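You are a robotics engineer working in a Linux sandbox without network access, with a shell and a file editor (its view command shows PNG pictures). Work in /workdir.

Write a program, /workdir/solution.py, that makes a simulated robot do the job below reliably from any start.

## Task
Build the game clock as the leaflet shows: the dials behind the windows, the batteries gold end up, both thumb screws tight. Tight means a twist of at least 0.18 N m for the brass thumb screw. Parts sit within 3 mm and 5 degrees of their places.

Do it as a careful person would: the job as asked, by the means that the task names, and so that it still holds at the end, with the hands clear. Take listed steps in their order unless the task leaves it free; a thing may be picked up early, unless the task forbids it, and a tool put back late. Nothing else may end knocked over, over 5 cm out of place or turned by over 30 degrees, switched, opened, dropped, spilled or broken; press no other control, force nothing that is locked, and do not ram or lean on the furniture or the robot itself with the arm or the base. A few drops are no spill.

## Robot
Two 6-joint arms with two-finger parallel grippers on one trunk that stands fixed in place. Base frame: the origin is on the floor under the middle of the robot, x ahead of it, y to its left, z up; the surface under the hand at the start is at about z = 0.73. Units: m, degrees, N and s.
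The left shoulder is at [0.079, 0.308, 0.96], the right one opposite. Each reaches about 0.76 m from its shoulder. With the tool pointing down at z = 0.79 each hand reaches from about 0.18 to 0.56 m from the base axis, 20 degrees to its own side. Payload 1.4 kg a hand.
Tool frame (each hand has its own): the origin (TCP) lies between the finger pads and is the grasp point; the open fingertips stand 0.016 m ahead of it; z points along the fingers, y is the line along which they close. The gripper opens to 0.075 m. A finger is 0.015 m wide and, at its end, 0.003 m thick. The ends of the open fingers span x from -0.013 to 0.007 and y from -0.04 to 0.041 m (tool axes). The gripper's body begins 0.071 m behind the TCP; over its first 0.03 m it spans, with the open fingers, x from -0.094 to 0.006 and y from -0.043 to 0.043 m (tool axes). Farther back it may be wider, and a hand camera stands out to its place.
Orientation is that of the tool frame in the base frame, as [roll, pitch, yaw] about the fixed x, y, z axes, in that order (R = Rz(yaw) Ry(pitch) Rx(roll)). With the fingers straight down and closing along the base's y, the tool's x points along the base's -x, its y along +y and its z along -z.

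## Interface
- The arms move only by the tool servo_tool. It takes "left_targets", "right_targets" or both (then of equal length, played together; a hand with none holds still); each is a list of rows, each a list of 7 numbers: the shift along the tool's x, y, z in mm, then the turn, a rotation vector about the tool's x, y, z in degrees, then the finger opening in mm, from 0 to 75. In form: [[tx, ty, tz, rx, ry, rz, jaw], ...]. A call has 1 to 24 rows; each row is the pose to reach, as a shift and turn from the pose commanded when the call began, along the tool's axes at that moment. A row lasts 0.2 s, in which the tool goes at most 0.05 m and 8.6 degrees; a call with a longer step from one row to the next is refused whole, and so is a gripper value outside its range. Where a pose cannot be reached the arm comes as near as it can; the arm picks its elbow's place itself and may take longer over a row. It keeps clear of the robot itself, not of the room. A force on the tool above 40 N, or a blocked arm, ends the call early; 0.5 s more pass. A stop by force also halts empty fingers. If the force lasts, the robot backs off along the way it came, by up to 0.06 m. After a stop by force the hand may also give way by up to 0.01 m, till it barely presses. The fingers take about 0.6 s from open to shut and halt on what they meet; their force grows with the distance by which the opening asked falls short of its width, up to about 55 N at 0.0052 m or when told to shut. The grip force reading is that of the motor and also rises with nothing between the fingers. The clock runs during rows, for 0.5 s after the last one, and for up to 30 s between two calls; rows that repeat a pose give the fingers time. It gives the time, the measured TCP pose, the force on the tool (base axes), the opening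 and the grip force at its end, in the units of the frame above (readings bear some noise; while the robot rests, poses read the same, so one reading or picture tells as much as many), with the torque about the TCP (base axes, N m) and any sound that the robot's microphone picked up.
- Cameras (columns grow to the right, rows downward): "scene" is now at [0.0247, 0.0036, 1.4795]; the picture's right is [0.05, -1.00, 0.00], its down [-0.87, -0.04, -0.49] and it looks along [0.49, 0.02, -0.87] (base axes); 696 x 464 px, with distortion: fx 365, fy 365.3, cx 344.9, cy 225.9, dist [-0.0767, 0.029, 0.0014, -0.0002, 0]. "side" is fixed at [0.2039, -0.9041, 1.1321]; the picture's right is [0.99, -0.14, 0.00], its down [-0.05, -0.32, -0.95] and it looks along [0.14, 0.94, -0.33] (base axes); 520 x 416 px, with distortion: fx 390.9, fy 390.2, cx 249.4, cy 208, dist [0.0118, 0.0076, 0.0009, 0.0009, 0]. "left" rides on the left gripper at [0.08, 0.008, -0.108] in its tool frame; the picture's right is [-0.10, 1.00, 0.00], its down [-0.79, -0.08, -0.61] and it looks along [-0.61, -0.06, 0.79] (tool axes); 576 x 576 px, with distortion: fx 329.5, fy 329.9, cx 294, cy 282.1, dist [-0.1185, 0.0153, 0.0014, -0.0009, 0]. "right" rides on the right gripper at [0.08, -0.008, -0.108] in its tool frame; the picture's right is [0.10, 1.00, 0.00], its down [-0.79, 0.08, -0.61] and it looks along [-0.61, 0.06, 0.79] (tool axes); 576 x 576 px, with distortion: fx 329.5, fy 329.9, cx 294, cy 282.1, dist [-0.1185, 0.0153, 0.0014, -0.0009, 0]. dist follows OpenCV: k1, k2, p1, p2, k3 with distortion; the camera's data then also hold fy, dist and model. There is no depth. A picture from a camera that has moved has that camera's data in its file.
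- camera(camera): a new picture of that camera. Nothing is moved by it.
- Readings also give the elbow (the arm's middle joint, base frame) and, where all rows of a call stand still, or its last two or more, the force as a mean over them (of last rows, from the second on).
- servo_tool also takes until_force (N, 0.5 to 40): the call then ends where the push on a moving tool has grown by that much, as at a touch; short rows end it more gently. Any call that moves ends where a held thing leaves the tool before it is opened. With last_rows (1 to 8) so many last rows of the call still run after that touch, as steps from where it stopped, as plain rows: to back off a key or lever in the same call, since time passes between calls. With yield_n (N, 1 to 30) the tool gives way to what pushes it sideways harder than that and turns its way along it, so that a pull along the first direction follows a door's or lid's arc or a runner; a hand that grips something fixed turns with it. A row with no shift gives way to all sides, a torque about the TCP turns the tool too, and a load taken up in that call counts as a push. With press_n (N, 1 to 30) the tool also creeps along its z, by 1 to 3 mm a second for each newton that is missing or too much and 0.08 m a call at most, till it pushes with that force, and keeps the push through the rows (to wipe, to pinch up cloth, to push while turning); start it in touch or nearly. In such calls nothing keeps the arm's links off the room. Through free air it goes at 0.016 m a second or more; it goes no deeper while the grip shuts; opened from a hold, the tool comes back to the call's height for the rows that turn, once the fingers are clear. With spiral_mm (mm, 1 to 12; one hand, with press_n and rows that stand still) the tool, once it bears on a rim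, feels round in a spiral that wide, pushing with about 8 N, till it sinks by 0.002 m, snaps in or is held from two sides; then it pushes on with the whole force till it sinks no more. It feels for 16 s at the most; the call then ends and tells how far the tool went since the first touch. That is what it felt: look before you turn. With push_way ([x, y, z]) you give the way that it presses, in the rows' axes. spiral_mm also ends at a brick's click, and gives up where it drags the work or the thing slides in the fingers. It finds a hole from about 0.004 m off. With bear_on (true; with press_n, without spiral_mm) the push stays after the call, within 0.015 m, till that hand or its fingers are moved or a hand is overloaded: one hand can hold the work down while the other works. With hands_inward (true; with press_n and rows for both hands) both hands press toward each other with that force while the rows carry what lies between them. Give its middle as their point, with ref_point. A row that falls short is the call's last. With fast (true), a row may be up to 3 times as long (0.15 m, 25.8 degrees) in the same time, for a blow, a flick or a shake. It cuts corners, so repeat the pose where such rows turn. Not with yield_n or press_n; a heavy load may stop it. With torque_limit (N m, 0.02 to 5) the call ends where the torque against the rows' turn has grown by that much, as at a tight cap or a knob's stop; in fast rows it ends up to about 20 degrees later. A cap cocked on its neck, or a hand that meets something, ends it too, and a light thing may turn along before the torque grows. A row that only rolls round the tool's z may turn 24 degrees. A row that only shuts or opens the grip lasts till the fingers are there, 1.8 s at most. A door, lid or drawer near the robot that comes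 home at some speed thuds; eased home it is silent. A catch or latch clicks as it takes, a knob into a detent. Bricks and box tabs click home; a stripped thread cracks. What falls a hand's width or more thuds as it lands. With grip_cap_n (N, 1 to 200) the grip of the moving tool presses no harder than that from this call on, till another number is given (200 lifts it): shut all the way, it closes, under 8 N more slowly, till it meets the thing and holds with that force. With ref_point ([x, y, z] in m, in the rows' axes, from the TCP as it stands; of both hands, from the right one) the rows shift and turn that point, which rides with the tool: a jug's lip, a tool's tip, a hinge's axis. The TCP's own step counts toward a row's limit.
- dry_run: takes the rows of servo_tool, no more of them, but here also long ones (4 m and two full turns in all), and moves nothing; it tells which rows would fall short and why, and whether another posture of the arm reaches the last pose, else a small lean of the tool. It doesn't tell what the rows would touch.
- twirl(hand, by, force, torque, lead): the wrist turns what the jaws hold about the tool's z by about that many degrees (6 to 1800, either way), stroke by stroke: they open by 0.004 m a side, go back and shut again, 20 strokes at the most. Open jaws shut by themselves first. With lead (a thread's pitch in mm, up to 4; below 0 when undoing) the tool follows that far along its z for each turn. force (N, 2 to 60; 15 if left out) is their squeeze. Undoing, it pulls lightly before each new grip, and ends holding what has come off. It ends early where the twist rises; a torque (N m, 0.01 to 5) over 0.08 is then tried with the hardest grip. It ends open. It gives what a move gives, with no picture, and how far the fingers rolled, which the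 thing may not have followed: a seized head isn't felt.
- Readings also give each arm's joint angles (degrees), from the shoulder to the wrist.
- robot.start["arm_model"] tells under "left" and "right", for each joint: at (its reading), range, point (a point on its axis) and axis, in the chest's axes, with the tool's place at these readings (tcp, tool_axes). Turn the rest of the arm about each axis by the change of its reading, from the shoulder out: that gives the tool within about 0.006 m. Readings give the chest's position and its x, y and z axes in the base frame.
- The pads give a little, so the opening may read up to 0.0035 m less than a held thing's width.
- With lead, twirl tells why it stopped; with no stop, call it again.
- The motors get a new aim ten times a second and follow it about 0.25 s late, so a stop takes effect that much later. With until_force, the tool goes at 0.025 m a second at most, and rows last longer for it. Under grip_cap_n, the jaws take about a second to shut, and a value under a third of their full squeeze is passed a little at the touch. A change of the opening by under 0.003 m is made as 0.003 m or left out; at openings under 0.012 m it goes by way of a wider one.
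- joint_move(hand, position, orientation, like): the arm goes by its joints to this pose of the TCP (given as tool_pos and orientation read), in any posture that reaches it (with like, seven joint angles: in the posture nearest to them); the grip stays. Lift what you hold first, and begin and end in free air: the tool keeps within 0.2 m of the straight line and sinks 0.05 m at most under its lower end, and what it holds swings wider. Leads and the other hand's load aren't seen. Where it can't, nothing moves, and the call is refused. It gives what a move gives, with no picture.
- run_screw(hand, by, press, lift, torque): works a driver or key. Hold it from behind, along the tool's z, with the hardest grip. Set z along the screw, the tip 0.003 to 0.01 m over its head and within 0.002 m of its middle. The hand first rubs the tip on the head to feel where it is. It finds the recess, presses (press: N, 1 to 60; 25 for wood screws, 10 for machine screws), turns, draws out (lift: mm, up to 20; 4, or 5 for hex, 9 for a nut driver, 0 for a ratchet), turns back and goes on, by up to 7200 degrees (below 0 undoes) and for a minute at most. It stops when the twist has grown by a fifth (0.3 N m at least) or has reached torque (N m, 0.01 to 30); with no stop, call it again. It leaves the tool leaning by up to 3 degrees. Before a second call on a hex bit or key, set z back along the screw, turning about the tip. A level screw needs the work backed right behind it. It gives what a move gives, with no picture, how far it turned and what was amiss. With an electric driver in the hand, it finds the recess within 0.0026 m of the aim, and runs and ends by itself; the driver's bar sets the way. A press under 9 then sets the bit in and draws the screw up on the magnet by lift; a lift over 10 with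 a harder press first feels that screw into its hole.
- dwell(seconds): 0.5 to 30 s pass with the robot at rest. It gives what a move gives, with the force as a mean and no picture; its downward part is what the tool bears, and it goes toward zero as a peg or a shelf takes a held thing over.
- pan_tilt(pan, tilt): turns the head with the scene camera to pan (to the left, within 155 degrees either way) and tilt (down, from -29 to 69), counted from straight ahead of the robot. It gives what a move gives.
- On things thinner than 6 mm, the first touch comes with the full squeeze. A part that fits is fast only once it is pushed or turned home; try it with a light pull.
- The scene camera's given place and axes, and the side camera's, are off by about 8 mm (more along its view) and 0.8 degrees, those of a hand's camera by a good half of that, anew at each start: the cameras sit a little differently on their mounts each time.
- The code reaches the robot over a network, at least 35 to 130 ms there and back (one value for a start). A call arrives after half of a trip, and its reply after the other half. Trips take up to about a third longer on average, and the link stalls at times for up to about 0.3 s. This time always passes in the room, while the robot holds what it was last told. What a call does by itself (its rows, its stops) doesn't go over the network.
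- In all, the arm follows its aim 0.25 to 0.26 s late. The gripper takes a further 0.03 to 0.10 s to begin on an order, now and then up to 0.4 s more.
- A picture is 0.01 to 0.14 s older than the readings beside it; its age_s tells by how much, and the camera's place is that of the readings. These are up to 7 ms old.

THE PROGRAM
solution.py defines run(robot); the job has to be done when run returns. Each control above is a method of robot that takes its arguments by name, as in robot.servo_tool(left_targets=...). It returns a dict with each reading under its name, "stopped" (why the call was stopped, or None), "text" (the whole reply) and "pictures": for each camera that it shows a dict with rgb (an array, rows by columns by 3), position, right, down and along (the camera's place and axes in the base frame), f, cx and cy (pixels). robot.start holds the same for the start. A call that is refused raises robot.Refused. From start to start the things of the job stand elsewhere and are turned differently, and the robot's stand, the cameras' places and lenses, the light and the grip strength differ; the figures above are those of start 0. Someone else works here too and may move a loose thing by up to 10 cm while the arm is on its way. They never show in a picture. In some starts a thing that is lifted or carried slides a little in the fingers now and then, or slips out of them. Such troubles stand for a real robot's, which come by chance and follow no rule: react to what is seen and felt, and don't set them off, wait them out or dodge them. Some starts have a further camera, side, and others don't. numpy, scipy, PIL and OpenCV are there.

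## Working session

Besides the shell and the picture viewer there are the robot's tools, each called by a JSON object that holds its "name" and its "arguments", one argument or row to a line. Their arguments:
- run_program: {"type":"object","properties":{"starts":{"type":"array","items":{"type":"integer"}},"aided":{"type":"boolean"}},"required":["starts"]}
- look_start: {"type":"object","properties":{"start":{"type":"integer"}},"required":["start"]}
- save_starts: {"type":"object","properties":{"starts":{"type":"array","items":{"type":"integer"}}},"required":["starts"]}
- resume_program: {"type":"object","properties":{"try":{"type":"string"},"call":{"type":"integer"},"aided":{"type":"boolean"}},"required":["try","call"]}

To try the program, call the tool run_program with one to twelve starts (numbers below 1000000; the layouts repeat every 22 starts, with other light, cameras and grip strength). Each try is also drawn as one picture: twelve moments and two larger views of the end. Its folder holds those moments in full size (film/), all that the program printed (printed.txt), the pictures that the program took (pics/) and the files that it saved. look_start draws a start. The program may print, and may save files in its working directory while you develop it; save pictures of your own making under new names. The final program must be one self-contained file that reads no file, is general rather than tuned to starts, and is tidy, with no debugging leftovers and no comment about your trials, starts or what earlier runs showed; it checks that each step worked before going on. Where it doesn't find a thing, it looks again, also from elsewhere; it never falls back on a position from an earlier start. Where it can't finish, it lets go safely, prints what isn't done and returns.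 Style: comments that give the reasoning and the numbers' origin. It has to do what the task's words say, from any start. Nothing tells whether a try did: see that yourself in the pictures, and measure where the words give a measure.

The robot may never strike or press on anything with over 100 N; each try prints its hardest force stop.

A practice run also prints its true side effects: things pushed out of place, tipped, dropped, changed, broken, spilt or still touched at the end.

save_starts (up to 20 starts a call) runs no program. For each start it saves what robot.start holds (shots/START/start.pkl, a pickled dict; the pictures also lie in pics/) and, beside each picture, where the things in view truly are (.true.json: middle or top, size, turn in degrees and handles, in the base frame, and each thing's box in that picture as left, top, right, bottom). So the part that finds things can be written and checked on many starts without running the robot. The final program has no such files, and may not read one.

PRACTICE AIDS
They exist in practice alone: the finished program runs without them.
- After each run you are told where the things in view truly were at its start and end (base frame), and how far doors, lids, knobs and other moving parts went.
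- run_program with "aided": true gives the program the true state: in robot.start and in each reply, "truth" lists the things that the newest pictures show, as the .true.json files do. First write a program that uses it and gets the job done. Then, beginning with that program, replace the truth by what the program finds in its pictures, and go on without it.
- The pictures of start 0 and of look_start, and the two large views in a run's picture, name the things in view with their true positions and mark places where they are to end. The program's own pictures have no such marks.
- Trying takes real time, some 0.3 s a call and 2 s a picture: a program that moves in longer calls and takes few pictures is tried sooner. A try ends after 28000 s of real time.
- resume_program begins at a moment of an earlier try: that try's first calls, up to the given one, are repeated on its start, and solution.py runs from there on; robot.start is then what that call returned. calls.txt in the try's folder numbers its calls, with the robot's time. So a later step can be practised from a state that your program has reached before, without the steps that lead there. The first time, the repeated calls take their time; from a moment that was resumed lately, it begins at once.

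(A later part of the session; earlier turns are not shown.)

{"name": "run_program", "arguments": {
  "starts": [0,1,4,10]
}}

```text
start 0: the program ran to its end; ended at 2321 s after 1042 calls; force stops 0; side effects: none; picture: runs/031_start0/film.png
truly, at the start (base frame, m): wooden clock case middle [0.52, -0.025, 0.782], turned -93.0 degrees; clear dial pane middle [0.498, 0.262, 0.778], turned -110.0 degrees; clock movement middle [0.393, 0.336, 0.768], turned -1.0 degrees; blue battery middle [0.491, 0.139, 0.755], turned 164.0 degrees; black clock plunger middle [0.336, 0.451, 0.75], turned -176.0 degrees; clock movement middle [0.55, -0.243, 0.768], turned 63.0 degrees; blue battery middle [0.243, -0.35, 0.755], turned -173.0 degrees; white clock plunger middle [0.35, -0.141, 0.75], turned 53.0 degrees; orange rocker bar middle [0.277, 0.116, 0.734], turned 38.0 degrees; wooden clock top middle [0.661, -0.282, 0.745], turned -98.0 degrees; brass thumb screw middle [0.382, 0.117, 0.739], turned -160.0 degrees; brass thumb screw middle [0.427, -0.243, 0.739], turned -70.0 degrees; small parts holder middle [0.31, -0.33, 0.741], turned -90.0 degrees; small parts holder middle [0.31, 0.27, 0.741], turned -90.0 degrees; rocker rest middle [0.345, -0.03, 0.736], turned -90.0 degrees; pane holder middle [0.498, 0.261, 0.74], turned -110.0 degrees
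truly, at the end (base frame, m): wooden clock case middle [0.422, -0.015, 0.782], turned -68.0 degrees; clear dial pane middle [0.395, -0.024, 0.785], turned 112.0 degrees; clock movement middle [0.395, 0.021, 0.784], turned -68.0 degrees; blue battery middle [0.424, 0.033, 0.801], turned -77.0 degrees; black clock plunger middle [0.406, 0.025, 0.85], turned 86.0 degrees; clock movement middle [0.426, -0.059, 0.784], turned -68.0 degrees; blue battery middle [0.455, -0.047, 0.801], turned -48.0 degrees; white clock plunger middle [0.438, -0.055, 0.85], turned 63.0 degrees; orange rocker bar middle [0.422, -0.015, 0.826], turned 113.0 degrees; wooden clock top middle [0.422, -0.015, 0.843], turned -68.0 degrees; brass thumb screw middle [0.457, -0.103, 0.847], turned 86.0 degrees; brass thumb screw middle [0.387, 0.074, 0.841], turned 39.0 degrees; small parts holder middle [0.31, -0.33, 0.741], turned -90.0 degrees; small parts holder middle [0.31, 0.27, 0.741], turned -90.0 degrees; pane holder middle [0.498, 0.262, 0.74], turned -110.0 degrees
/workdir/dev/sol.py:1634: RuntimeWarning: invalid value encountered in sqrt
  angle_between(way, arm.camera()[:3, 3] - thing.middle()) / (35 * DEG), 0.3, 1) * unit(way)[:, 2] ** 0.5
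1x the right arm was stopped: stopped in row 4 (right hand): the held thing left the | 1x the right arm was stopped: stopped in row 8 (right hand): the held thing left the | 1x The top was dropped. | 1x the case has moved, or the screw in the fingers. | 1x the case is not where it was. | 1x the left arm was stopped: stopped in row 2 (left hand): the held thing left the t | 1x the fingers missed a screw's head. | 1x The screw has come out again. | 10x not found: screw. | 1x Giving up on the screw (part 10).

start 1: the program ran to its end; ended at 1590 s after 714 calls; force stops 0; side effects: none; picture: runs/031_start1/film.png
truly, at the start (base frame, m): wooden clock case middle [0.631, -0.053, 0.782], turned -97.0 degrees; clear dial pane middle [0.535, 0.236, 0.778], turned -95.0 degrees; clock movement middle [0.46, 0.304, 0.768], turned -105.0 degrees; blue battery middle [0.471, 0.049, 0.755], turned -71.0 degrees; black clock plunger middle [0.447, 0.503, 0.75], turned 54.0 degrees; clock movement middle [0.439, -0.462, 0.768], turned 77.0 degrees; blue battery middle [0.348, -0.138, 0.755], turned -77.0 degrees; white clock plunger middle [0.491, -0.012, 0.75], turned -121.0 degrees; orange rocker bar middle [0.54, -0.303, 0.734], turned -114.0 degrees; wooden clock top middle [0.669, -0.347, 0.745], turned -92.0 degrees; brass thumb screw middle [0.326, 0.119, 0.739], turned 149.0 degrees; brass thumb screw middle [0.4, -0.156, 0.739], turned -175.0 degrees; small parts holder middle [0.36, 0.27, 0.741], turned -90.0 degrees; small parts holder middle [0.36, -0.33, 0.741], turned -90.0 degrees; rocker rest middle [0.395, -0.03, 0.736], turned -90.0 degrees; pane holder middle [0.536, 0.236, 0.74], turned -95.0 degrees
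truly, at the end (base frame, m): wooden clock case middle [0.328, 0.066, 0.782], turned -88.0 degrees; clear dial pane middle [0.3, 0.065, 0.785], turned 92.0 degrees; clock movement middle [0.315, 0.109, 0.784], turned -88.0 degrees; blue battery middle [0.346, 0.109, 0.801], turned -121.0 degrees; black clock plunger middle [0.326, 0.109, 0.85], turned 30.0 degrees; clock movement middle [0.319, 0.023, 0.784], turned -88.0 degrees; blue battery middle [0.349, 0.024, 0.801], turned -132.0 degrees; white clock plunger middle [0.329, 0.023, 0.85], turned 96.0 degrees; orange rocker bar middle [0.328, 0.066, 0.826], turned -88.0 degrees; wooden clock top middle [0.328, 0.066, 0.843], turned 92.0 degrees; brass thumb screw middle [0.325, 0.161, 0.841], turned 151.0 degrees; brass thumb screw middle [0.332, -0.029, 0.841], turned -124.0 degrees; small parts holder middle [0.36, 0.27, 0.741], turned -90.0 degrees; small parts holder middle [0.36, -0.33, 0.741], turned -90.0 degrees
/workdir/dev/sol.py:1634: RuntimeWarning: invalid value encountered in sqrt
  angle_between(way, arm.camera()[:3, 3] - thing.middle()) / (35 * DEG), 0.3, 1) * unit(way)[:, 2] ** 0.5
1x the hand does not get down to the screw. | 2x the screw lies otherwise than it seemed. | 1x the black plunger is not in its seat. | 1x The clock is built; its screws took 0.26 and 0.29 N m.

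start 4: the program ran to its end; ended at 1746 s after 857 calls; force stops 0; side effects: none; picture: runs/031_start4/film.png
truly, at the start (base frame, m): wooden clock case middle [0.49, 0.108, 0.782], turned -91.0 degrees; clear dial pane middle [0.512, 0.359, 0.778], turned -95.0 degrees; clock movement middle [0.32, 0.229, 0.768], turned -27.0 degrees; blue battery middle [0.249, 0.305, 0.755], turned -123.0 degrees; black clock plunger middle [0.581, 0.224, 0.75], turned -90.0 degrees; clock movement middle [0.589, -0.026, 0.768], turned -131.0 degrees; blue battery middle [0.56, 0.104, 0.755], turned -31.0 degrees; white clock plunger middle [0.401, -0.19, 0.75], turned 169.0 degrees; orange rocker bar middle [0.277, 0.084, 0.734], turned 117.0 degrees; wooden clock top middle [0.509, -0.229, 0.745], turned -90.0 degrees; brass thumb screw middle [0.405, 0.265, 0.739], turned 79.0 degrees; brass thumb screw middle [0.605, -0.164, 0.739], turned -30.0 degrees; rocker rest middle [0.345, 0.07, 0.736], turned -90.0 degrees; small parts holder middle [0.31, -0.23, 0.741], turned -90.0 degrees; small parts holder middle [0.31, 0.37, 0.741], turned -90.0 degrees; pane holder middle [0.513, 0.359, 0.74], turned -95.0 degrees
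truly, at the end (base frame, m): wooden clock case middle [0.343, -0.071, 0.782], turned -164.0 degrees; clear dial pane middle [0.335, -0.044, 0.785], turned -164.0 degrees; clock movement middle [0.381, -0.048, 0.784], turned -164.0 degrees; blue battery middle [0.249, 0.305, 0.755], turned -123.0 degrees; black clock plunger middle [0.581, 0.224, 0.75], turned -90.0 degrees; clock movement middle [0.426, 0.486, 0.768], turned -119.0 degrees; blue battery middle [0.56, 0.104, 0.755], turned -31.0 degrees; white clock plunger middle [0.401, -0.19, 0.75], turned 169.0 degrees; orange rocker bar middle [0.277, 0.084, 0.734], turned 117.0 degrees; wooden clock top middle [0.509, -0.229, 0.745], turned -90.0 degrees; brass thumb screw middle [0.405, 0.265, 0.739], turned 79.0 degrees; brass thumb screw middle [0.605, -0.164, 0.739], turned -30.0 degrees; small parts holder middle [0.31, 0.37, 0.741], turned -90.0 degrees; small parts holder middle [0.31, -0.23, 0.741], turned -90.0 degrees
1x the movement is not in its seat. | 11x the movement does not go in. | 1x Giving up on the movement (part 2).

start 10: the program ran to its end; ended at 2516 s after 1108 calls; force stops 0; side effects: none; picture: runs/031_start10/film.png
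truly, at the start (base frame, m): wooden clock case middle [0.553, -0.079, 0.782], turned -101.0 degrees; clear dial pane middle [0.552, 0.215, 0.778], turned -86.0 degrees; clock movement middle [0.46, 0.247, 0.768], turned -37.0 degrees; blue battery middle [0.449, 0.32, 0.755], turned 82.0 degrees; black clock plunger middle [0.257, -0.156, 0.75], turned -70.0 degrees; clock movement middle [0.624, -0.325, 0.768], turned 0.0 degrees; blue battery middle [0.339, -0.185, 0.755], turned 167.0 degrees; white clock plunger middle [0.316, -0.268, 0.75], turned 30.0 degrees; orange rocker bar middle [0.455, 0.084, 0.734], turned 71.0 degrees; wooden clock top middle [0.496, -0.326, 0.745], turned -93.0 degrees; brass thumb screw middle [0.427, -0.025, 0.739], turned 18.0 degrees; brass thumb screw middle [0.417, -0.331, 0.739], turned 4.0 degrees; rocker rest middle [0.345, -0.08, 0.736], turned -90.0 degrees; small parts holder middle [0.31, 0.22, 0.741], turned -90.0 degrees; small parts holder middle [0.31, -0.38, 0.741], turned -90.0 degrees; pane holder middle [0.553, 0.215, 0.74], turned -86.0 degrees
truly, at the end (base frame, m): wooden clock case middle [0.344, 0.072, 0.782], turned 45.0 degrees; clear dial pane middle [0.364, 0.052, 0.785], turned 45.0 degrees; clock movement middle [0.32, 0.034, 0.784], turned 45.0 degrees; blue battery middle [0.3, 0.055, 0.801], turned 17.0 degrees; black clock plunger middle [0.313, 0.042, 0.85], turned -58.0 degrees; clock movement middle [0.381, 0.095, 0.784], turned 45.0 degrees; blue battery middle [0.361, 0.116, 0.801], turned -18.0 degrees; white clock plunger middle [0.374, 0.102, 0.85], turned 38.0 degrees; orange rocker bar middle [0.344, 0.072, 0.826], turned 45.0 degrees; wooden clock top middle [0.344, 0.072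, 0.843], turned -136.0 degrees; brass thumb screw middle [0.412, 0.139, 0.841], turned 55.0 degrees; brass thumb screw middle [0.276, 0.005, 0.841], turned -98.0 degrees; small parts holder middle [0.31, -0.38, 0.741], turned -90.0 degrees; small parts holder middle [0.31, 0.22, 0.741], turned -90.0 degrees
1x the black plunger can't be made out from above it. | 1x The screw has come out again. | 11x not found: screw. | 1x Giving up on the screw (part 11).
```

```bash
cd /workdir; cat runs/031_start4/log.txt | cut -c1-170 | head -150
```

```text
   top 4 [ 503. -238.  745.] yaw -91 tilt 0
   holder 4 [317. 366. 741.] yaw 89 tilt 0
   pane holder 4 [520. 351. 740.] yaw 84 tilt 0
   pane 4 [519. 351. 778.] yaw 84 tilt 1
   rocker rest 4 [346.  65. 736.] yaw 88 tilt 0
   movement 4 [323. 225. 768.] yaw -28 tilt 0
   rocker 4 [278.  81. 734.] yaw 115 tilt 0
   battery 4 [255. 302. 755.] yaw 10 tilt 0
   screw 4 [409. 259. 739.] yaw -32 tilt 65
   screw 4 [ 601. -175.  738.] yaw -74 tilt 64
   white plunger 4 [ 395. -197.  749.] yaw -10 tilt 0
   case 4 [491. 100. 783.] yaw -92 tilt 0
   holder 4 [ 304. -234.  741.] yaw -91 tilt 0
   black plunger 4 [584. 212. 750.] yaw 15 tilt 0
   movement 4 [588. -36. 768.] yaw -133 tilt 0
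   battery 3 [562.  95. 755.] yaw 2 tilt 0
== finding the case | call 46 look 18 t 116 cpu 25
facing 16.5
== choosing its place | call 46 look 18 t 116 cpu 25
site (array([ 0.34, -0.08]), -165, []) [ 7.5  7.5 23.4]
== moving the case | call 46 look 18 t 116 cpu 35
case left cost 0.0 0 tilt 20/20 skew 0 t 99.6
  look 0 True False [0.1, 0.3, 0.0, -0.0, -0.0, 0.0]
  look 1 True False [0.1, 0.3, 0.0, -0.0, -0.0, 0.0]
  look 2 True False [0.0, 0.4, 0.0, -0.0, -0.0, 0.0]
  miss [1.4, 0.2, 0.5, -0.0, 0.2, 0.1]
  width 12.0 of 12.0, 55 N
  hold True False case True [0.1, -0.2, -0.1, 0.0, 0.0, 0.1]
  hold True False case True [0.4, -0.6, -2.7, -0.5, -0.2, -0.1]
  down [1.1, 0.7, -0.9, 0.1, 0.0, -0.0]
  put True [-0.3, -1.0, 0.0, 0.1, -0.0, 0.1]
== the pane (part 1) | call 66 look 24 t 165 cpu 37
pane left cost 0.8 0 tilt 10/10 skew 0 t 165.2
  look 0 True False [0.1, -0.3, -0.0, -0.0, 0.0, -0.0]
  look 1 True False [-0.0, -0.3, -0.1, -0.0, 0.0, 0.0]
  look 2 True False [-0.0, -0.3, -0.1, -0.0, 0.0, 0.0]
  miss [-0.4, -0.5, 1.8, 0.1, 0.0, 0.2]
  miss [1.3, -0.5, -1.6, -0.1, 0.1, -0.1]
  width 2.1 of 3.0, 55 N
  hold True False case False [0.2, -0.3, 0.1, -0.1, -0.5, 0.1]
  hold True False case True [-0.3, -0.0, -0.1, -0.0, 0.0, 0.0]
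  hold True False case True [-0.2, 0.0, -0.1, 0.0, 0.0, -0.0]
  peck 0 mouth 92.0 drop 20.5 [-0.4, 0.1, 84.2, 0.2, 0.1, -0.3]
  peck 1 mouth 92.0 drop 20.5 [-1.5, 1.7, 79.5, 0.5, 0.3, -0.2]
  peck 2 mouth 92.0 drop 20.5 [-1.6, 2.0, 79.3, 0.8, 0.7, -0.1]
  peck 3 mouth 92.0 drop 20.5 [-1.1, 2.0, 79.7, 0.6, 0.4, 0.0]
  hold True False case True [-0.2, -0.0, 0.1, -0.0, 0.2, 0.1]
  peck 4 mouth 92.0 drop 20.5 [-0.0, -0.2, 73.4, 0.4, 0.1, 0.1]
  peck 5 mouth 92.0 drop 20.5 [0.3, 0.5, 58.2, 0.4, 0.1, 0.0]
  peck 6 mouth 92.0 drop 20.5 [0.2, 0.6, 43.7, 0.4, 0.1, 0.1]
  peck 7 mouth 92.0 drop 20.5 [1.5, 1.2, 29.1, 0.3, 0.1, -0.0]
  peck 8 mouth 92.0 drop 20.5 [0.3, 0.8, 20.2, 0.2, 0.0, 0.1]
  seated True False 4 [0.1, -0.2, 0.0, 0.1, 0.1, 0.2]
== the movement (part 2) | call 95 look 32 t 222 cpu 44
movement left cost 0.6 0 tilt 10/10 skew 0 t 222.5
  look 0 False False [-0.1, -0.0, -0.0, 0.0, 0.0, 0.0]
  look 1 True False [-0.2, -0.0, 0.0, -0.0, 0.0, 0.1]
  look 2 True False [-0.6, -0.1, -0.1, -0.1, 0.0, 0.1]
  miss [-0.0, -0.5, -0.6, 0.0, -0.1, 0.1]
  width 9.0 of 9.8, 55 N
  hold True False case False [0.6, 0.1, -0.2, 0.1, 0.1, 0.1]
  hold True False case True [0.1, 0.1, -0.2, 0.1, 0.0, -0.0]
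  hold False False case True [-0.0, -0.0, 0.0, 0.0, -0.0, -0.0]
  peck 0 mouth 58.0 drop 0.0 [0.4, -0.6, 48.2, -0.0, -0.0, 0.0]
  peck 1 mouth 58.0 drop 0.0 [0.0, -0.2, 33.6, 0.0, -0.0, 0.0]
  peck 2 mouth 58.0 drop 0.0 [0.4, -0.1, 19.3, 0.0, -0.0, 0.0]
  peck 3 mouth 58.0 drop 0.0 [0.4, -0.8, 5.0, -0.2, -0.1, 0.0]
  peck 4 mouth 58.0 drop 0.0 [0.3, -0.9, -0.1, -0.2, -0.1, 0.0]
  seated True False 4 [2.1, -3.4, -4.3, -1.6, -0.7, 0.4]
Trouble: the movement is not in its seat.
== the movement (part 2) | call 123 look 39 t 276 cpu 48
movement left cost 1.3 0 tilt 40/40 skew 0 t 276.2
  look 0 True False [-0.0, 0.1, 0.1, -0.0, -0.0, -0.0]
  look 1 True False [-0.1, 0.3, 0.2, -0.1, -0.0, -0.0]
  look 2 True False [-0.1, 0.4, 0.3, -0.1, -0.0, -0.1]
  miss [-1.8, 0.0, -0.7, -0.1, -0.2, 0.1]
  miss [-1.8, -0.2, -1.2, -0.1, -0.2, -0.0]
  width 12.8 of 13.8, 55 N
  hold True False case False [0.1, 0.2, -0.8, -0.4, 0.2, 0.3]
  hold True False case True [-0.1, -0.4, 0.1, -0.0, -0.0, -0.1]
  hold True False case True [0.0, 0.1, 0.1, 0.2, -0.0, -0.0]
  peck 0 mouth 58.0 drop 0.0 [-6.9, 14.6, 74.7, 3.4, 1.5, -0.1]
  peck 1 mouth 58.0 drop 0.0 [-1.1, 4.3, 74.6, 1.2, 0.7, -0.2]
  hold True False case True [0.1, -0.4, 0.2, -0.0, -0.1, -0.0]
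  peck 2 mouth 58.0 drop 0.0 [-1.1, 4.3, 75.0, 1.4, 0.6, -0.2]
  peck 3 mouth 58.0 drop 0.0 [-1.2, 2.8, 75.0, 1.3, 0.5, -0.1]
  peck 4 mouth 58.0 drop 0.0 [-1.1, 3.7, 75.0, 1.6, 0.5, -0.3]
  peck 5 mouth 58.0 drop 0.0 [0.3, 1.4, 74.9, 1.4, 0.5, -0.3]
  hold True False case True [0.0, 0.1, 0.1, 0.1, -0.0, 0.0]
  peck 6 mouth 58.0 drop 0.0 [0.7, 0.3, 75.0, 1.3, 0.3, -0.3]
  peck 7 mouth 58.0 drop 0.0 [-0.4, -0.4, 74.9, 1.5, 0.6, 0.2]
  peck 8 mouth 58.0 drop 0.0 [1.7, 1.0, 74.7, 1.4, 0.5, 0.3]
  peck 9 mouth 58.0 drop 0.0 [-0.7, 0.8, 74.9, 1.6, 0.4, -0.1]
  hold True False case True [0.0, -0.1, 0.0, 0.0, -0.0, -0.0]
  peck 10 mouth 58.0 drop 0.0 [0.1, 0.4, 74.9, 1.7, 0.3, -0.4]
  peck 11 mouth 58.0 drop 0.0 [2.2, 1.7, 74.7, 1.4, 0.2, -0.8]
  peck 12 mouth 58.0 drop 0.0 [-1.4, 0.7, 74.7, 1.7, 0.4, -0.6]
  peck 13 mouth 58.0 drop 0.0 [-0.6, 1.5, 74.8, 2.1, 0.6, 0.2]
  hold True False case True [0.0, -0.1, -0.0, -0.0, -0.0, 0.0]
  peck 14 mouth 58.0 drop 0.0 [-0.1, 1.1, 74.9, 1.9, 0.8, 0.1]
  peck 15 mouth 58.0 drop 0.0 [-2.4, 0.2, 74.9, 2.0, 0.9, 0.1]
  peck 16 mouth 58.0 drop 0.0 [-0.4, 1.2, 74.8, 1.9, 1.1, -0.4]
  peck 17 mouth 58.0 drop 0.0 [-1.9, 1.2, 74.6, 2.0, 0.9, -1.0]
  hold True False case True [0.0, 0.1, 0.0, 0.0, -0.0, -0.0]
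  peck 18 mouth 58.0 drop 0.0 [-0.1, 0.1, 74.9, 2.2, 0.7, -0.5]
  peck 19 mouth 58.0 drop 0.0 [1.6, 2.5, 74.9, 2.2, 0.5, -0.0]
  peck 20 mouth 58.0 drop 0.0 [-0.3, -0.4, 74.5, 2.2, 0.8, 0.2]
  peck 21 mouth 58.0 drop 0.0 [1.6, 0.7, 74.8, 2.1, 1.0, 0.1]
  hold True False case True [0.0, 0.1, -0.0, 0.1, -0.0, 0.0]
  peck 22 mouth 58.0 drop 0.0 [-1.3, -0.0, 74.8, 1.8, 0.7, -0.2]
  peck 23 mouth 58.0 drop 0.0 [-0.7, 0.3, 74.7, 2.4, 0.9, -1.1]
  peck 24 mouth 58.0 drop 0.0 [2.2, 1.4, 74.9, 1.8, 0.5, -0.7]
  peck 25 mouth 58.0 drop 0.0 [-0.7, -0.3, 74.7, 2.2, 0.7, -0.3]
  hold True False case True [0.0, 0.1, -0.0, 0.0, -0.0, -0.0]
  peck 26 mouth 58.0 drop 0.0 [0.6, -0.1, 74.7, 2.3, 0.6, 0.4]
  peck 27 mouth 58.0 drop 0.0 [-0.2, -0.2, 74.5, 2.0, 0.5, 0.4]
  peck 28 mouth 58.0 drop 0.0 [-1.5, 0.4, 74.7, 2.5, 0.8, -0.2]
  peck 29 mouth 58.0 drop 0.0 [0.7, 1.1, 75.0, 2.4, 1.1, -0.7]
  hold True False case True [0.0, -0.0, 0.0, 0.0, -0.0, 0.0]
  peck 30 mouth 58.0 drop 0.0 [-0.9, 0.2, 74.7, 2.4, 0.9, -1.2]
  peck 31 mouth 58.0 drop 0.0 [-0.2, -0.4, 74.5, 2.9, 0.8, -0.4]
  peck 32 mouth 58.0 drop 0.0 [1.8, 0.9, 74.4, 2.1, 0.3, 0.3]
  peck 33 mouth 58.0 drop 0.0 [-1.5, -1.0, 74.3, 2.5, 0.9, 0.5]
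  hold True False case True [0.0, 0.1, -0.0, 0.1, -0.0, -0.0]
  peck 34 mouth 58.0 drop 0.0 [1.6, 0.8, 75.0, 2.6, 1.0, 0.0]
  peck 35 mouth 58.0 drop 0.0 [-0.5, 0.8, 74.9, 2.2, 0.7, -0.9]
  peck 36 mouth 58.0 drop 0.0 [-1.3, -1.5, 81.7, 2.7, 0.9, -1.0]
  peck 37 mouth 58.0 drop 0.0 [2.7, -1.6, 81.4, 1.8, 0.6, -0.8]
  hold True False case True [0.0, -0.0, 0.0, -0.0, -0.0, -0.0]
  peck 38 mouth 58.0 drop 0.0 [-1.7, -2.4, 81.0, 1.7, 0.3, 0.4]
  peck 39 mouth 58.0 drop 0.0 [2.4, -1.6, 81.2, 2.1, 0.6, 0.8]
Trouble: the movement does not go in.
== the movement (part 2) | call 198 look 56 t 417 cpu 55
movement left cost 1.3 0 tilt 21/40 skew 0 t 410.1
  hold True False case True [-0.0, -0.6, -0.1, -0.5, 0.0, -0.0]
  hold True False case True [0.0, 0.3, 0.0, 0.2, -0.0, -0.0]
  peck 0 mouth 58.0 drop 0.0 [-5.7, 14.1, 74.5, 3.3, 1.4, -0.3]
  peck 1 mouth 58.0 drop 0.0 [0.2, 5.8, 74.7, 1.3, 0.2, -0.3]
  hold True False case True [0.0, -0.1, 0.1, 0.0, -0.0, -0.0]
  peck 2 mouth 58.0 drop 0.0 [-1.6, 6.7, 75.1, 1.8, 0.5, -0.4]
  peck 3 mouth 58.0 drop 0.0 [0.6, 5.2, 74.8, 1.6, 0.5, -0.5]
  peck 4 mouth 58.0 drop 0.0 [-1.7, 3.7, 75.0, 1.7, 0.5, -0.3]
  peck 5 mouth 58.0 drop 0.0 [-0.7, 2.7, 75.0, 1.7, 0.4, -0.6]
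  hold True False case True [0.0, 0.1, 0.0, 0.1, -0.0, -0.0]
  peck 6 mouth 58.0 drop 0.0 [0.7, 3.6, 75.1, 1.9, 0.1, -0.4]
  peck 7 mouth 58.0 drop 0.0 [-0.2, 0.8, 75.2, 1.6, 0.1, -0.4]
  peck 8 mouth 58.0 drop 0.0 [1.2, 3.6, 75.1, 2.1, 0.3, 0.0]
  peck 9 mouth 58.0 drop 0.0 [-0.7, 0.2, 74.8, 1.8, 0.3, -0.2]
  hold True False case True [0.0, 0.0, 0.0, 0.0, -0.0, -0.0]
  peck 10 mouth 58.0 drop 0.0 [-0.4, 1.5, 74.7, 2.3, 0.3, -0.4]
```

```bash
cd /workdir; grep -v "peck\|  look" runs/031_start0/log.txt | cut -c1-150 | sed -n '17,400p' | awk '/rocker \(part|top \(part/{p=1} p' | head -190
```

```text
== the rocker (part 4) | call 156 look 46 t 357 cpu 68
rocker right cost 0.9 1 tilt 0/0 skew 0 t 356.7
  miss [4.5, -1.6, -0.9, 0.4, 1.1, 0.1]
  miss [0.3, 1.0, -0.9, -0.1, 0.4, -0.3]
  width 11.0 of 12.2, 55 N
  hold True False case False [-0.2, 0.3, -0.1, 1.2, -0.5, -0.1]
  hold True False case False [-0.1, 0.1, 0.4, 0.3, 0.1, -0.0]
  hold True False case True [0.1, -0.0, -0.5, 0.3, -0.4, 0.0]
  hold True False case True [-0.1, 0.1, 0.5, 0.1, 0.2, -0.1]
  seated True False 4 [0.3, -0.2, 0.2, -0.1, -0.0, -0.2]
== the battery (part 5) | call 183 look 54 t 400 cpu 73
battery left cost 0.6 6 tilt 20/20 skew 0 t 359.8
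  miss [0.6, -2.2, 1.2, 0.6, -0.0, -0.2]
  miss [0.8, 0.5, 1.0, 0.2, 0.1, 0.2]
  width 12.3 of 13.6, 55 N
  hold True False case True [-1.0, -0.3, 0.4, -0.5, -1.0, 0.0]
  hold True False case True [0.1, 0.0, -0.1, -0.0, -0.2, -0.0]
  hold True False case True [-0.0, -0.0, -0.0, 0.0, 0.1, 0.0]
  seated True True 4 [0.0, 0.1, 0.5, -0.2, 0.1, 0.0]
== the battery (part 6) | call 209 look 61 t 451 cpu 77
battery right cost 0.6 6 tilt 20/20 skew 0 t 408.5
  miss [0.0, -0.5, -0.1, 0.1, 0.1, 0.0]
  width 12.3 of 13.6, 55 N
  hold True False case False [1.3, 0.2, -0.1, 0.3, -0.9, -0.0]
  hold True False case True [-0.3, -0.0, 0.0, 0.0, 0.5, -0.0]
  hold True False case True [-0.2, -0.0, 0.2, 0.0, -0.1, 0.0]
  seated False True 4 [-0.0, 0.0, 0.0, 0.0, -0.0, 0.0]
== the top (part 7) | call 232 look 68 t 494 cpu 81
top right cost 1.2 0 tilt 30/30 skew 0 t 493.8
  miss [2.9, -0.8, -0.8, -0.0, 0.7, -0.2]
  miss [-9.0, 1.1, -1.0, 0.1, -1.2, -0.1]
  miss [2.3, -0.5, -0.5, 0.2, 0.6, -0.0]
  width 33.4 of 34.0, 55 N
  hold True False case False [0.0, 0.7, -0.2, 0.2, -0.2, -0.0]
Trouble: the right arm was stopped: stopped in row 8 (right hand): the held thing left the tool; the commanded pose is now the measured one.
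The top was dropped.
== the top (part 7) | call 249 look 72 t 521 cpu 82
top right cost 0.4 0 tilt 10/10 skew 0 t 526.9
  miss [-0.1, -0.1, -0.2, 0.0, -0.2, -0.1]
  width 13.6 of 13.0, 55 N
  hold True False case False [-0.2, -0.0, -0.6, -0.1, 0.1, 0.0]
  hold True False case False [0.0, 0.0, -3.0, 0.1, -0.7, -0.1]
  hold True False case True [0.1, -0.1, 0.2, -0.2, 0.1, -0.0]
  hold True False case False [-0.1, 0.0, -0.2, 0.1, 0.0, 0.0]
  seated True False 4 [-0.2, 0.0, 0.3, 0.2, -0.1, 0.1]
== the black plunger (part 8) | call 276 look 82 t 564 cpu 87
black plunger left cost 0.1 23 tilt 10/10 skew 0 t 457.6
  miss [0.4, 3.4, -0.8, -0.2, -0.1, -0.0]
  miss [-0.7, 1.6, -1.2, -0.2, -0.1, 0.3]
  width 22.0 of 23.8, 55 N
  hold True False case False [0.0, -0.4, -0.9, -0.4, 1.5, 0.0]
  hold True False case True [0.2, -0.2, -0.2, -0.2, 0.1, 0.0]
  hold True False case True [-0.1, 0.0, -0.0, -0.0, 0.1, -0.0]
  hold True False case True [0.1, 0.0, -0.0, 0.0, -0.1, -0.0]
  seated True False 4 [-0.5, 0.2, -3.0, -0.1, -0.3, 0.0]
== the white plunger (part 9) | call 303 look 90 t 611 cpu 89
white plunger right cost 0.0 14 tilt 0/0 skew 0 t 569.7
  miss [-2.4, 0.9, 0.8, -0.4, -0.3, -0.4]
  miss [1.5, -0.1, -1.5, -0.1, 0.0, -0.1]
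  width 22.0 of 23.8, 55 N
  hold False False case True [0.0, 0.0, 0.0, 0.0, 0.0, 0.0]
  hold False False case True [0.0, 0.0, 0.0, 0.0, 0.0, 0.0]
  hold False False case True [0.0, 0.0, 0.0, 0.0, 0.0, 0.0]
  seated True False 1 [0.1, 0.2, -1.7, -0.1, 0.1, 0.0]
== the screw (part 10) | call 328 look 97 t 656 cpu 93
screw left cost 0.3 9 tilt 48/20 skew 0 t 618.3
  miss [6.2, 0.2, -0.1, -0.0, 0.7, -0.2]
  miss [4.9, -0.3, -0.2, -0.1, 0.6, -0.1]
  miss [1.0, -0.4, 1.9, 0.0, 0.2, -0.1]
  width 22.2 of 23.6, 55 N
  hold True False case False [-1.4, 0.1, 0.1, 0.1, 1.8, 0.0]
  hold True False case True [7.6, -0.1, -1.2, 0.0, -13.9, -0.0]
Trouble: the case has moved, or the screw in the fingers.
== the screw (part 10) | call 350 look 102 t 702 cpu 95
screw left cost 0.4 9 tilt 16/30 skew 0 t 701.5
  hold True False case True [0.1, -0.0, 0.5, -0.0, -0.1, -0.0]
  hold True False case True [-0.0, -0.0, 0.3, 0.0, -0.0, -0.0]
  hold True False case True [-0.0, -0.0, 0.2, -0.0, 0.0, -0.0]
  hold True False case True [-0.0, -0.0, 0.1, -0.0, 0.0, -0.0]
  hold True False case True [0.0, -0.0, 0.0, 0.0, -0.1, -0.0]
  hold True False case True [-0.0, -0.0, 0.1, -0.0, 0.0, 0.0]
  hold True False case True [-0.0, -0.0, -0.0, 0.0, -0.0, -0.0]
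  hold True False case True [-0.0, 0.0, 0.2, -0.0, -0.1, 0.0]
  hold True False case True [-0.1, -0.0, 0.2, -0.0, 0.1, 0.0]
  seated True False 4 [-0.3, -0.1, 1.2, 0.2, -0.2, 0.0]
== the screw (part 11) | call 394 look 112 t 776 cpu 97
screw left cost 0.8 3 tilt 26/40 skew 0 t 775.9
  miss [-2.2, 0.7, -0.0, -0.2, -0.6, 0.0]
  miss [2.1, 1.6, 0.8, -0.4, 0.6, -0.1]
  miss [-2.1, -8.7, -7.5, 1.0, -0.9, 0.5]
  miss [1.6, -1.1, 0.1, 0.4, 0.1, -0.0]
  width 22.2 of 23.6, 55 N
  hold True False case True [1.2, 0.1, -0.9, 0.2, -1.8, -0.0]
  hold True False case False [0.5, -0.0, -0.1, -0.0, -0.1, -0.0]
  hold True False case False [0.4, -0.0, -0.1, -0.0, -0.2, -0.0]
  hold True False case False [0.3, -0.0, -0.1, -0.0, -0.2, -0.0]
  hold True False case False [0.2, -0.0, -0.1, -0.0, -0.1, -0.0]
  hold True False case False [0.2, -0.0, -0.0, -0.0, -0.0, -0.0]
Trouble: the case is not where it was.
== the screw (part 11) | call 428 look 122 t 836 cpu 101
screw left cost 0.8 23 tilt 23/40 skew 0 t 830.4
  hold True False case True [-0.1, -0.0, 0.1, -0.0, -0.1, -0.0]
  hold True False case False [-0.1, -0.0, 0.0, -0.0, -0.1, -0.0]
  seated True False 4 [-0.2, -0.3, -0.1, -0.1, 0.1, 0.0]
== tightening screw 1 | call 439 look 125 t 856 cpu 103
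twirl left tilt 0 stroke 150 t 856.4
  screw True True [-0.6, 0.3, -0.9, 0.8, 0.1, 0.0]
  screw False True [-0.6, 0.3, -0.9, 0.8, 0.1, 0.0]
  screw False True [-0.6, 0.3, -2.2, 0.8, 0.1, 0.0]
  screw False False [-0.6, 0.3, -3.0, 0.8, 0.1, 0.0]
  screw True False [-2.1, 4.6, -4.0, 2.1, -0.3, 0.0]
  screw False False [-2.1, 4.7, -4.8, 2.1, -0.3, 0.0]
  screw False False [-2.1, 4.7, -5.6, 2.1, -0.3, 0.0]
   the left arm was stopped: stopped in row 22 (left hand): the torque grew by the amount asked; the commanded pose is now the measured one
  screw False False [-2.1, 4.7, -6.3, 2.1, -0.3, 0.0]
Trouble: the left arm was stopped: stopped in row 2 (left hand): the held thing left the tool; the commanded pose is now the measured one.
== tightening screw 1 | call 544 look 133 t 1147 cpu 106
twirl left tilt 0 stroke 150 t 1146.8
  screw False False [-2.1, 4.3, -6.4, 2.1, -0.3, 0.0]
  screw False False [-2.2, 4.3, -6.4, 2.1, -0.3, 0.0]
Trouble: the fingers missed a screw's head.
The screw has come out again.
== the screw (part 10) | call 557 look 137 t 1169 cpu 108
Trouble: not found: screw.
== the screw (part 10) | call 604 look 155 t 1278 cpu 117
Trouble: not found: screw.
== the screw (part 10) | call 654 look 173 t 1407 cpu 125
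Trouble: not found: screw.
== the screw (part 10) | call 702 look 191 t 1523 cpu 133
Trouble: not found: screw.
== the screw (part 10) | call 752 look 209 t 1645 cpu 142
Trouble: not found: screw.
== the screw (part 10) | call 797 look 227 t 1747 cpu 150
Trouble: not found: screw.
== the screw (part 10) | call 844 look 245 t 1854 cpu 158
Trouble: not found: screw.
== the screw (part 10) | call 894 look 263 t 1975 cpu 166
Trouble: not found: screw.
== the screw (part 10) | call 944 look 281 t 2088 cpu 173
Trouble: not found: screw.
== the screw (part 10) | call 992 look 299 t 2196 cpu 180
Trouble: not found: screw.
Giving up on the screw (part 10).
Not done: the screw is not in; a screw is not tight
== end | call 1042 look 317 t 2298 cpu 189
```

```bash
cd /workdir; grep -v "peck\|  look" runs/031_start10/log.txt | cut -c1-150 | awk '/top \(part/{p=1} p' | head -100;  echo; grep -v "peck\|  look" runs/031_start1/log.txt | cut -c1-150 | awk '/top \(part/{p=1} p' | head -130
```

```text
== the top (part 7) | call 221 look 68 t 467 cpu 68
top right cost 0.1 0 tilt 10/10 skew 0 t 467.3
  miss [-0.5, 1.7, -0.2, -0.4, -0.1, 0.2]
  width 13.5 of 13.0, 53 N
  hold True False case False [0.2, 0.0, 0.2, 0.2, -0.1, 0.2]
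  hold True False case False [0.2, -0.0, -0.0, -0.0, 0.1, -0.0]
  hold True False case True [-0.2, -0.1, 0.1, -0.1, -0.0, 0.0]
  hold True False case False [0.1, 0.0, -0.1, 0.0, -0.0, -0.0]
  seated True False 4 [-0.2, -0.1, 0.8, 0.2, -0.1, -0.2]
== the black plunger (part 8) | call 244 look 76 t 503 cpu 72
black plunger right cost 0.0 18 tilt 0/0 skew 0 t 503.1
Trouble: the black plunger can't be made out from above it.
== the black plunger (part 8) | call 257 look 81 t 529 cpu 75
black plunger right cost 0.0 18 tilt 0/0 skew 0 t 528.8
  miss [0.4, -1.1, -0.8, 0.2, 0.1, -0.0]
  width 21.8 of 23.8, 53 N
  hold True False case False [4.6, 0.4, -6.6, 0.3, -1.8, 0.0]
  hold True False case True [0.3, -0.0, -0.4, -0.1, -0.1, 0.0]
  hold True False case True [-0.1, -0.0, 0.1, -0.1, 0.1, 0.0]
  hold True False case True [-0.2, -0.0, 0.0, -0.0, 0.3, -0.0]
  seated True False 4 [0.1, 0.5, -3.0, -0.3, -0.3, 0.0]
== the white plunger (part 9) | call 279 look 89 t 563 cpu 78
white plunger right cost 0.2 2 tilt 20/20 skew 0 t 563.0
  miss [0.8, 0.7, 0.0, -0.2, 0.1, 0.6]
  width 22.1 of 23.8, 54 N
  hold True False case False [-0.4, 0.6, -0.2, 0.9, 1.1, 0.0]
  hold True False case True [-0.1, -0.0, 0.2, 0.1, -0.1, -0.0]
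  hold True False case True [0.1, -0.0, -0.0, -0.0, -0.3, 0.0]
  seated True False 4 [-0.3, -0.2, -2.4, 0.1, -0.2, 0.0]
== the screw (part 10) | call 299 look 96 t 596 cpu 81
screw right cost 0.3 17 tilt 43/20 skew 0 t 595.9
  miss [-1.4, -0.9, 0.6, -0.0, 0.1, -0.1]
  width 22.4 of 23.6, 53 N
  hold True False case False [6.4, 0.3, -4.2, 0.2, -9.7, -0.0]
  hold True False case True [-0.5, -0.1, -0.1, -0.0, -0.2, 0.0]
  hold True False case True [-0.1, -0.0, -0.1, -0.0, -0.0, 0.0]
  hold True False case True [0.0, -0.0, 0.4, -0.1, 0.0, 0.0]
  seated True False 4 [0.1, 0.4, 1.6, 0.0, 0.1, 0.0]
== the screw (part 11) | call 326 look 104 t 640 cpu 83
screw left cost 2.9 2 tilt 5/60 skew 0 t 429.6
  miss [2.9, 1.5, 2.1, -0.7, 0.3, 0.1]
  miss [-0.5, -0.9, -1.5, -0.0, 0.3, -0.1]
  width 22.4 of 23.6, 53 N
  hold True False case False [-0.6, -0.0, -0.3, -0.1, 0.6, -0.0]
  hold True False case False [-0.1, 0.0, -0.1, 0.0, 0.2, -0.0]
  hold True False case True [0.1, 0.0, 0.3, -0.1, 0.3, -0.0]
  hold True False case True [-0.1, 0.0, 0.0, 0.0, 0.1, -0.0]
  seated True False 4 [0.1, -0.0, -1.4, -0.1, 0.3, 0.0]
== tightening screw 1 | call 352 look 112 t 684 cpu 86
twirl left tilt 0 stroke 150 t 683.8
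  screw True True [0.0, 0.2, -0.4, -0.2, -0.1, 0.0]
  screw False True [-0.0, 0.2, -0.5, -0.2, -0.1, 0.0]
  screw False True [0.0, 0.2, -1.7, -0.2, -0.1, 0.0]
  screw False True [0.0, 0.2, -2.6, -0.2, -0.1, 0.0]
  screw False True [-0.0, 0.2, -3.8, -0.2, -0.1, 0.0]
  screw False True [-0.0, 0.2, -4.6, -0.2, -0.1, 0.0]
  screw False True [-0.0, 0.2, -5.5, -0.2, -0.1, 0.0]
   the left arm was stopped: stopped in row 16 (left hand): the torque grew by the amount asked; the commanded pose is now the measured one
  screw False True [-0.0, 0.2, -6.3, -0.2, -0.1, 0.0]
  twists [0.   0.   0.16 0.24 0.21 0.28 0.26] 0.05
  screw False True [-0.0, 0.2, -6.3, -0.2, -0.1, 0.0]
  turned 2202
  screw True True [0.1, 0.1, -5.6, -0.4, -0.3, 0.0]
== tightening screw 2 | call 464 look 122 t 968 cpu 90
twirl left tilt 0 stroke 150 t 967.7
  screw False True [0.3, 0.0, -0.9, -0.1, -0.1, 0.0]
  screw False True [0.3, -0.0, -0.9, -0.1, -0.1, 0.0]
  screw False True [0.3, -0.0, -2.2, -0.1, -0.1, 0.0]
  screw False False [0.3, -0.0, -3.0, -0.1, -0.1, 0.0]
  screw False True [0.2, -0.0, -4.3, -0.1, -0.1, 0.0]
  screw False True [0.2, -0.0, -5.1, -0.1, -0.1, 0.0]
  screw False True [0.2, -0.0, -5.9, -0.1, -0.1, 0.0]
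   the left arm was stopped: stopped in row 16 (left hand): the torque grew by the amount asked; the commanded pose is now the measured one
  screw False False [0.2, -0.0, -6.3, -0.1, -0.1, 0.0]
  twists [0.   0.   0.2  0.19 0.25 0.27 0.33] 0.07
  screw False False [0.2, -0.0, -6.3, -0.1, -0.1, 0.0]
  turned 2205
  screw False True [0.2, 0.0, -6.3, -0.1, -0.1, 0.0]
The screw has come out again.
== the screw (part 11) | call 575 look 132 t 1255 cpu 93
Trouble: not found: screw.
== the screw (part 11) | call 622 look 150 t 1375 cpu 101
Trouble: not found: screw.
== the screw (part 11) | call 670 look 168 t 1490 cpu 108
Trouble: not found: screw.
== the screw (part 11) | call 719 look 186 t 1608 cpu 116
Trouble: not found: screw.
== the screw (part 11) | call 769 look 204 t 1728 cpu 124
Trouble: not found: screw.
== the screw (part 11) | call 817 look 222 t 1839 cpu 132
Trouble: not found: screw.
== the screw (part 11) | call 865 look 240 t 1950 cpu 140
Trouble: not found: screw.
== the screw (part 11) | call 916 look 258 t 2070 cpu 146
Trouble: not found: screw.
== the screw (part 11) | call 960 look 276 t 2163 cpu 152
Trouble: not found: screw.
== the screw (part 11) | call 1011 look 295 t 2283 cpu 160
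Trouble: not found: screw.
== the screw (part 11) | call 1058 look 313 t 2396 cpu 168

== the top (part 7) | call 303 look 91 t 677 cpu 114
top right cost 4.9 None tilt 40/40 skew 0 t 676.9
  miss [0.9, -0.3, -1.0, 0.2, 0.2, -0.1]
  width 33.5 of 34.0, 54 N
  hold False False case False [0.0, 0.0, 0.0, 0.0, 0.0, 0.0]
  hold False False case False [0.0, 0.0, 0.0, 0.0, 0.0, 0.0]
  down [0.4, -0.1, 0.1, -0.0, -0.0, -0.1]
  put True [0.3, 0.4, -0.0, -0.0, -0.0, 0.1]
== the top (part 7) | call 321 look 97 t 708 cpu 116
top right cost 0.1 0 tilt 10/10 skew 0 t 708.1
  miss [0.1, 1.1, 0.3, -0.4, -0.1, 0.1]
  width 13.7 of 13.0, 54 N
  hold True False case False [-0.5, -0.0, -0.4, -0.2, 0.0, -0.2]
  hold True False case False [-0.0, -0.0, -0.1, 0.1, 0.1, 0.0]
  hold True False case True [-0.0, -0.0, -0.0, 0.0, -0.0, 0.0]
  hold True False case False [0.0, 0.0, 0.0, 0.0, 0.0, 0.0]
  hold True False case False [-0.4, 0.0, 0.1, 0.0, 1.2, -0.0]
  seated True False 4 [-0.4, -0.2, 1.1, -0.1, 0.1, -0.2]
== the black plunger (part 8) | call 347 look 106 t 751 cpu 119
black plunger left cost 0.2 1 tilt 0/0 skew 0 t 639.8
  miss [1.0, 0.5, 0.4, 0.2, -0.0, -0.1]
  width 22.1 of 23.8, 54 N
  hold True False case False [0.8, -0.1, -1.2, 0.1, 1.1, -0.0]
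  hold True False case True [0.5, -0.1, -0.5, -0.1, -0.3, -0.0]
  hold True False case True [0.2, 0.0, -0.2, 0.1, 0.0, -0.0]
  seated True False 4 [-3.2, 0.7, -5.3, 0.6, 4.8, 0.0]
Trouble: the black plunger is not in its seat.
== the black plunger (part 8) | call 374 look 114 t 805 cpu 123
black plunger left cost 0.0 2 tilt 4/0 skew 0 t 805.3
  miss [-1.2, -1.1, -0.2, 0.1, 0.4, 0.1]
  width 22.1 of 23.8, 54 N
  hold True False case True [1.6, -0.3, -1.0, -0.1, -0.2, 0.0]
  hold True False case True [0.2, -0.1, -0.3, 0.1, 0.0, 0.0]
  hold True False case True [0.3, 0.1, -0.2, 0.2, -0.2, 0.0]
  seated True False 4 [-2.8, 0.0, -4.8, -0.1, 4.1, 0.0]
== the white plunger (part 9) | call 397 look 122 t 846 cpu 127
white plunger right cost 0.0 16 tilt 0/0 skew 0 t 758.6
  miss [-0.3, -3.4, 2.5, 0.7, -0.1, 0.0]
  miss [1.3, 0.1, -1.2, 0.3, 0.1, 0.0]
  width 22.0 of 23.8, 54 N
  hold False False case False [0.0, 0.0, 0.0, 0.0, 0.0, 0.0]
  hold False False case True [0.0, 0.0, 0.0, 0.0, 0.0, 0.0]
  hold False False case True [0.0, 0.0, 0.0, 0.0, 0.0, 0.0]
  seated True False 1 [-0.1, 0.4, -2.6, -0.4, -0.1, 0.0]
== the screw (part 10) | call 421 look 129 t 893 cpu 130
screw right cost 0.8 17 tilt 35/30 skew 0 t 893.4
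  miss [-0.1, 0.1, -0.2, 0.2, 0.0, -0.1]
  width 22.3 of 23.6, 54 N
  hold True False case False [0.3, -0.7, -0.2, 0.2, 0.2, -0.0]
  hold True False case True [-0.7, -0.1, -0.2, -0.1, -0.0, -0.0]
  hold True False case True [-0.0, -0.0, -0.1, -0.1, 0.0, 0.0]
  hold True False case True [0.2, -0.0, -0.0, -0.1, -0.2, 0.0]
  hold True False case True [-0.1, -0.0, -0.0, -0.0, -0.0, -0.0]
  hold True False case True [-0.0, -0.0, -0.0, -0.0, 0.0, 0.0]
  seated True False 4 [-0.1, 0.3, 1.3, -0.2, -0.1, 0.0]
== the screw (part 11) | call 458 look 139 t 962 cpu 134
screw right cost 1.3 11 tilt 19/50 skew 0 t 962.2
  miss [1.0, 2.8, -2.2, -0.2, -0.6, -0.3]
  miss [0.6, -1.8, 2.1, 0.0, 0.1, -0.0]
  miss [0.5, -1.7, -0.6, 0.3, 0.3, 0.0]
  width 22.3 of 23.6, 54 N
  hold True False case False [2.2, 0.0, -0.0, -0.2, -4.5, 0.0]
  hold False False case True [-0.0, -0.0, 0.0, -0.0, -0.0, 0.0]
  hold True False case True [0.7, 0.0, -0.1, -0.1, -0.6, 0.0]
  seated True False 4 [0.2, 0.2, -0.6, -0.2, 0.3, 0.0]
== tightening screw 1 | call 485 look 146 t 1007 cpu 136
twirl left tilt 0 stroke 150 t 850.6
  screw True True [-0.1, 0.1, -0.5, -0.4, 0.1, 0.0]
  screw True True [-0.1, 0.2, -0.8, -0.2, 0.1, 0.0]
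  screw False False [-0.1, 0.2, -2.0, -0.2, 0.1, 0.0]
  screw True True [-0.3, 0.3, -3.5, 0.2, 0.4, 0.0]
  screw False True [-0.3, 0.3, -4.7, 0.2, 0.4, 0.0]
  screw True True [-0.4, 0.5, -5.7, 0.5, 0.6, 0.0]
  screw False True [-0.4, 0.5, -6.3, 0.5, 0.6, 0.0]
   the left arm was stopped: stopped in row 17 (left hand): the torque grew by the amount asked; the commanded pose is now the measured one
  screw True True [-0.5, 0.6, -7.6, 0.7, 0.8, 0.0]
  twists [0.   0.   0.16 0.17 0.22 0.26 0.32] 0.06
  screw False True [-0.5, 0.6, -6.3, 0.7, 0.8, 0.0]
  turned 2206
  screw True True [-0.5, 0.6, -6.5, 0.8, 0.9, 0.0]
== tightening screw 2 | call 597 look 156 t 1293 cpu 140
twirl right tilt 0 stroke 150 t 1013.4
  screw True True [0.3, 0.1, -0.6, -0.3, 0.5, 0.0]
  screw False True [0.3, 0.1, -0.6, -0.3, 0.5, 0.0]
  screw False True [0.3, 0.2, -1.8, -0.3, 0.5, 0.0]
  screw False True [0.3, 0.2, -2.7, -0.3, 0.5, 0.0]
  screw False True [0.3, 0.2, -3.9, -0.3, 0.5, 0.0]
  screw False True [0.3, 0.2, -4.8, -0.3, 0.5, 0.0]
  screw False True [0.3, 0.2, -5.6, -0.3, 0.5, 0.0]
   the right arm was stopped: stopped in row 16 (right hand): the torque grew by the amount asked; the commanded pose is now the measured one
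  screw False True [0.3, 0.2, -6.3, -0.3, 0.5, 0.0]
  twists [0.   0.   0.17 0.19 0.22 0.33 0.24 0.29 0.29] 0.05
  screw False True [0.3, 0.2, -6.3, -0.3, 0.5, 0.0]
  turned 2206
  screw False True [0.3, 0.2, -6.3, -0.3, 0.5, 0.0]
The clock is built; its screws took 0.26 and 0.29 N m.
== end | call 714 look 166 t 1297 cpu 144
```

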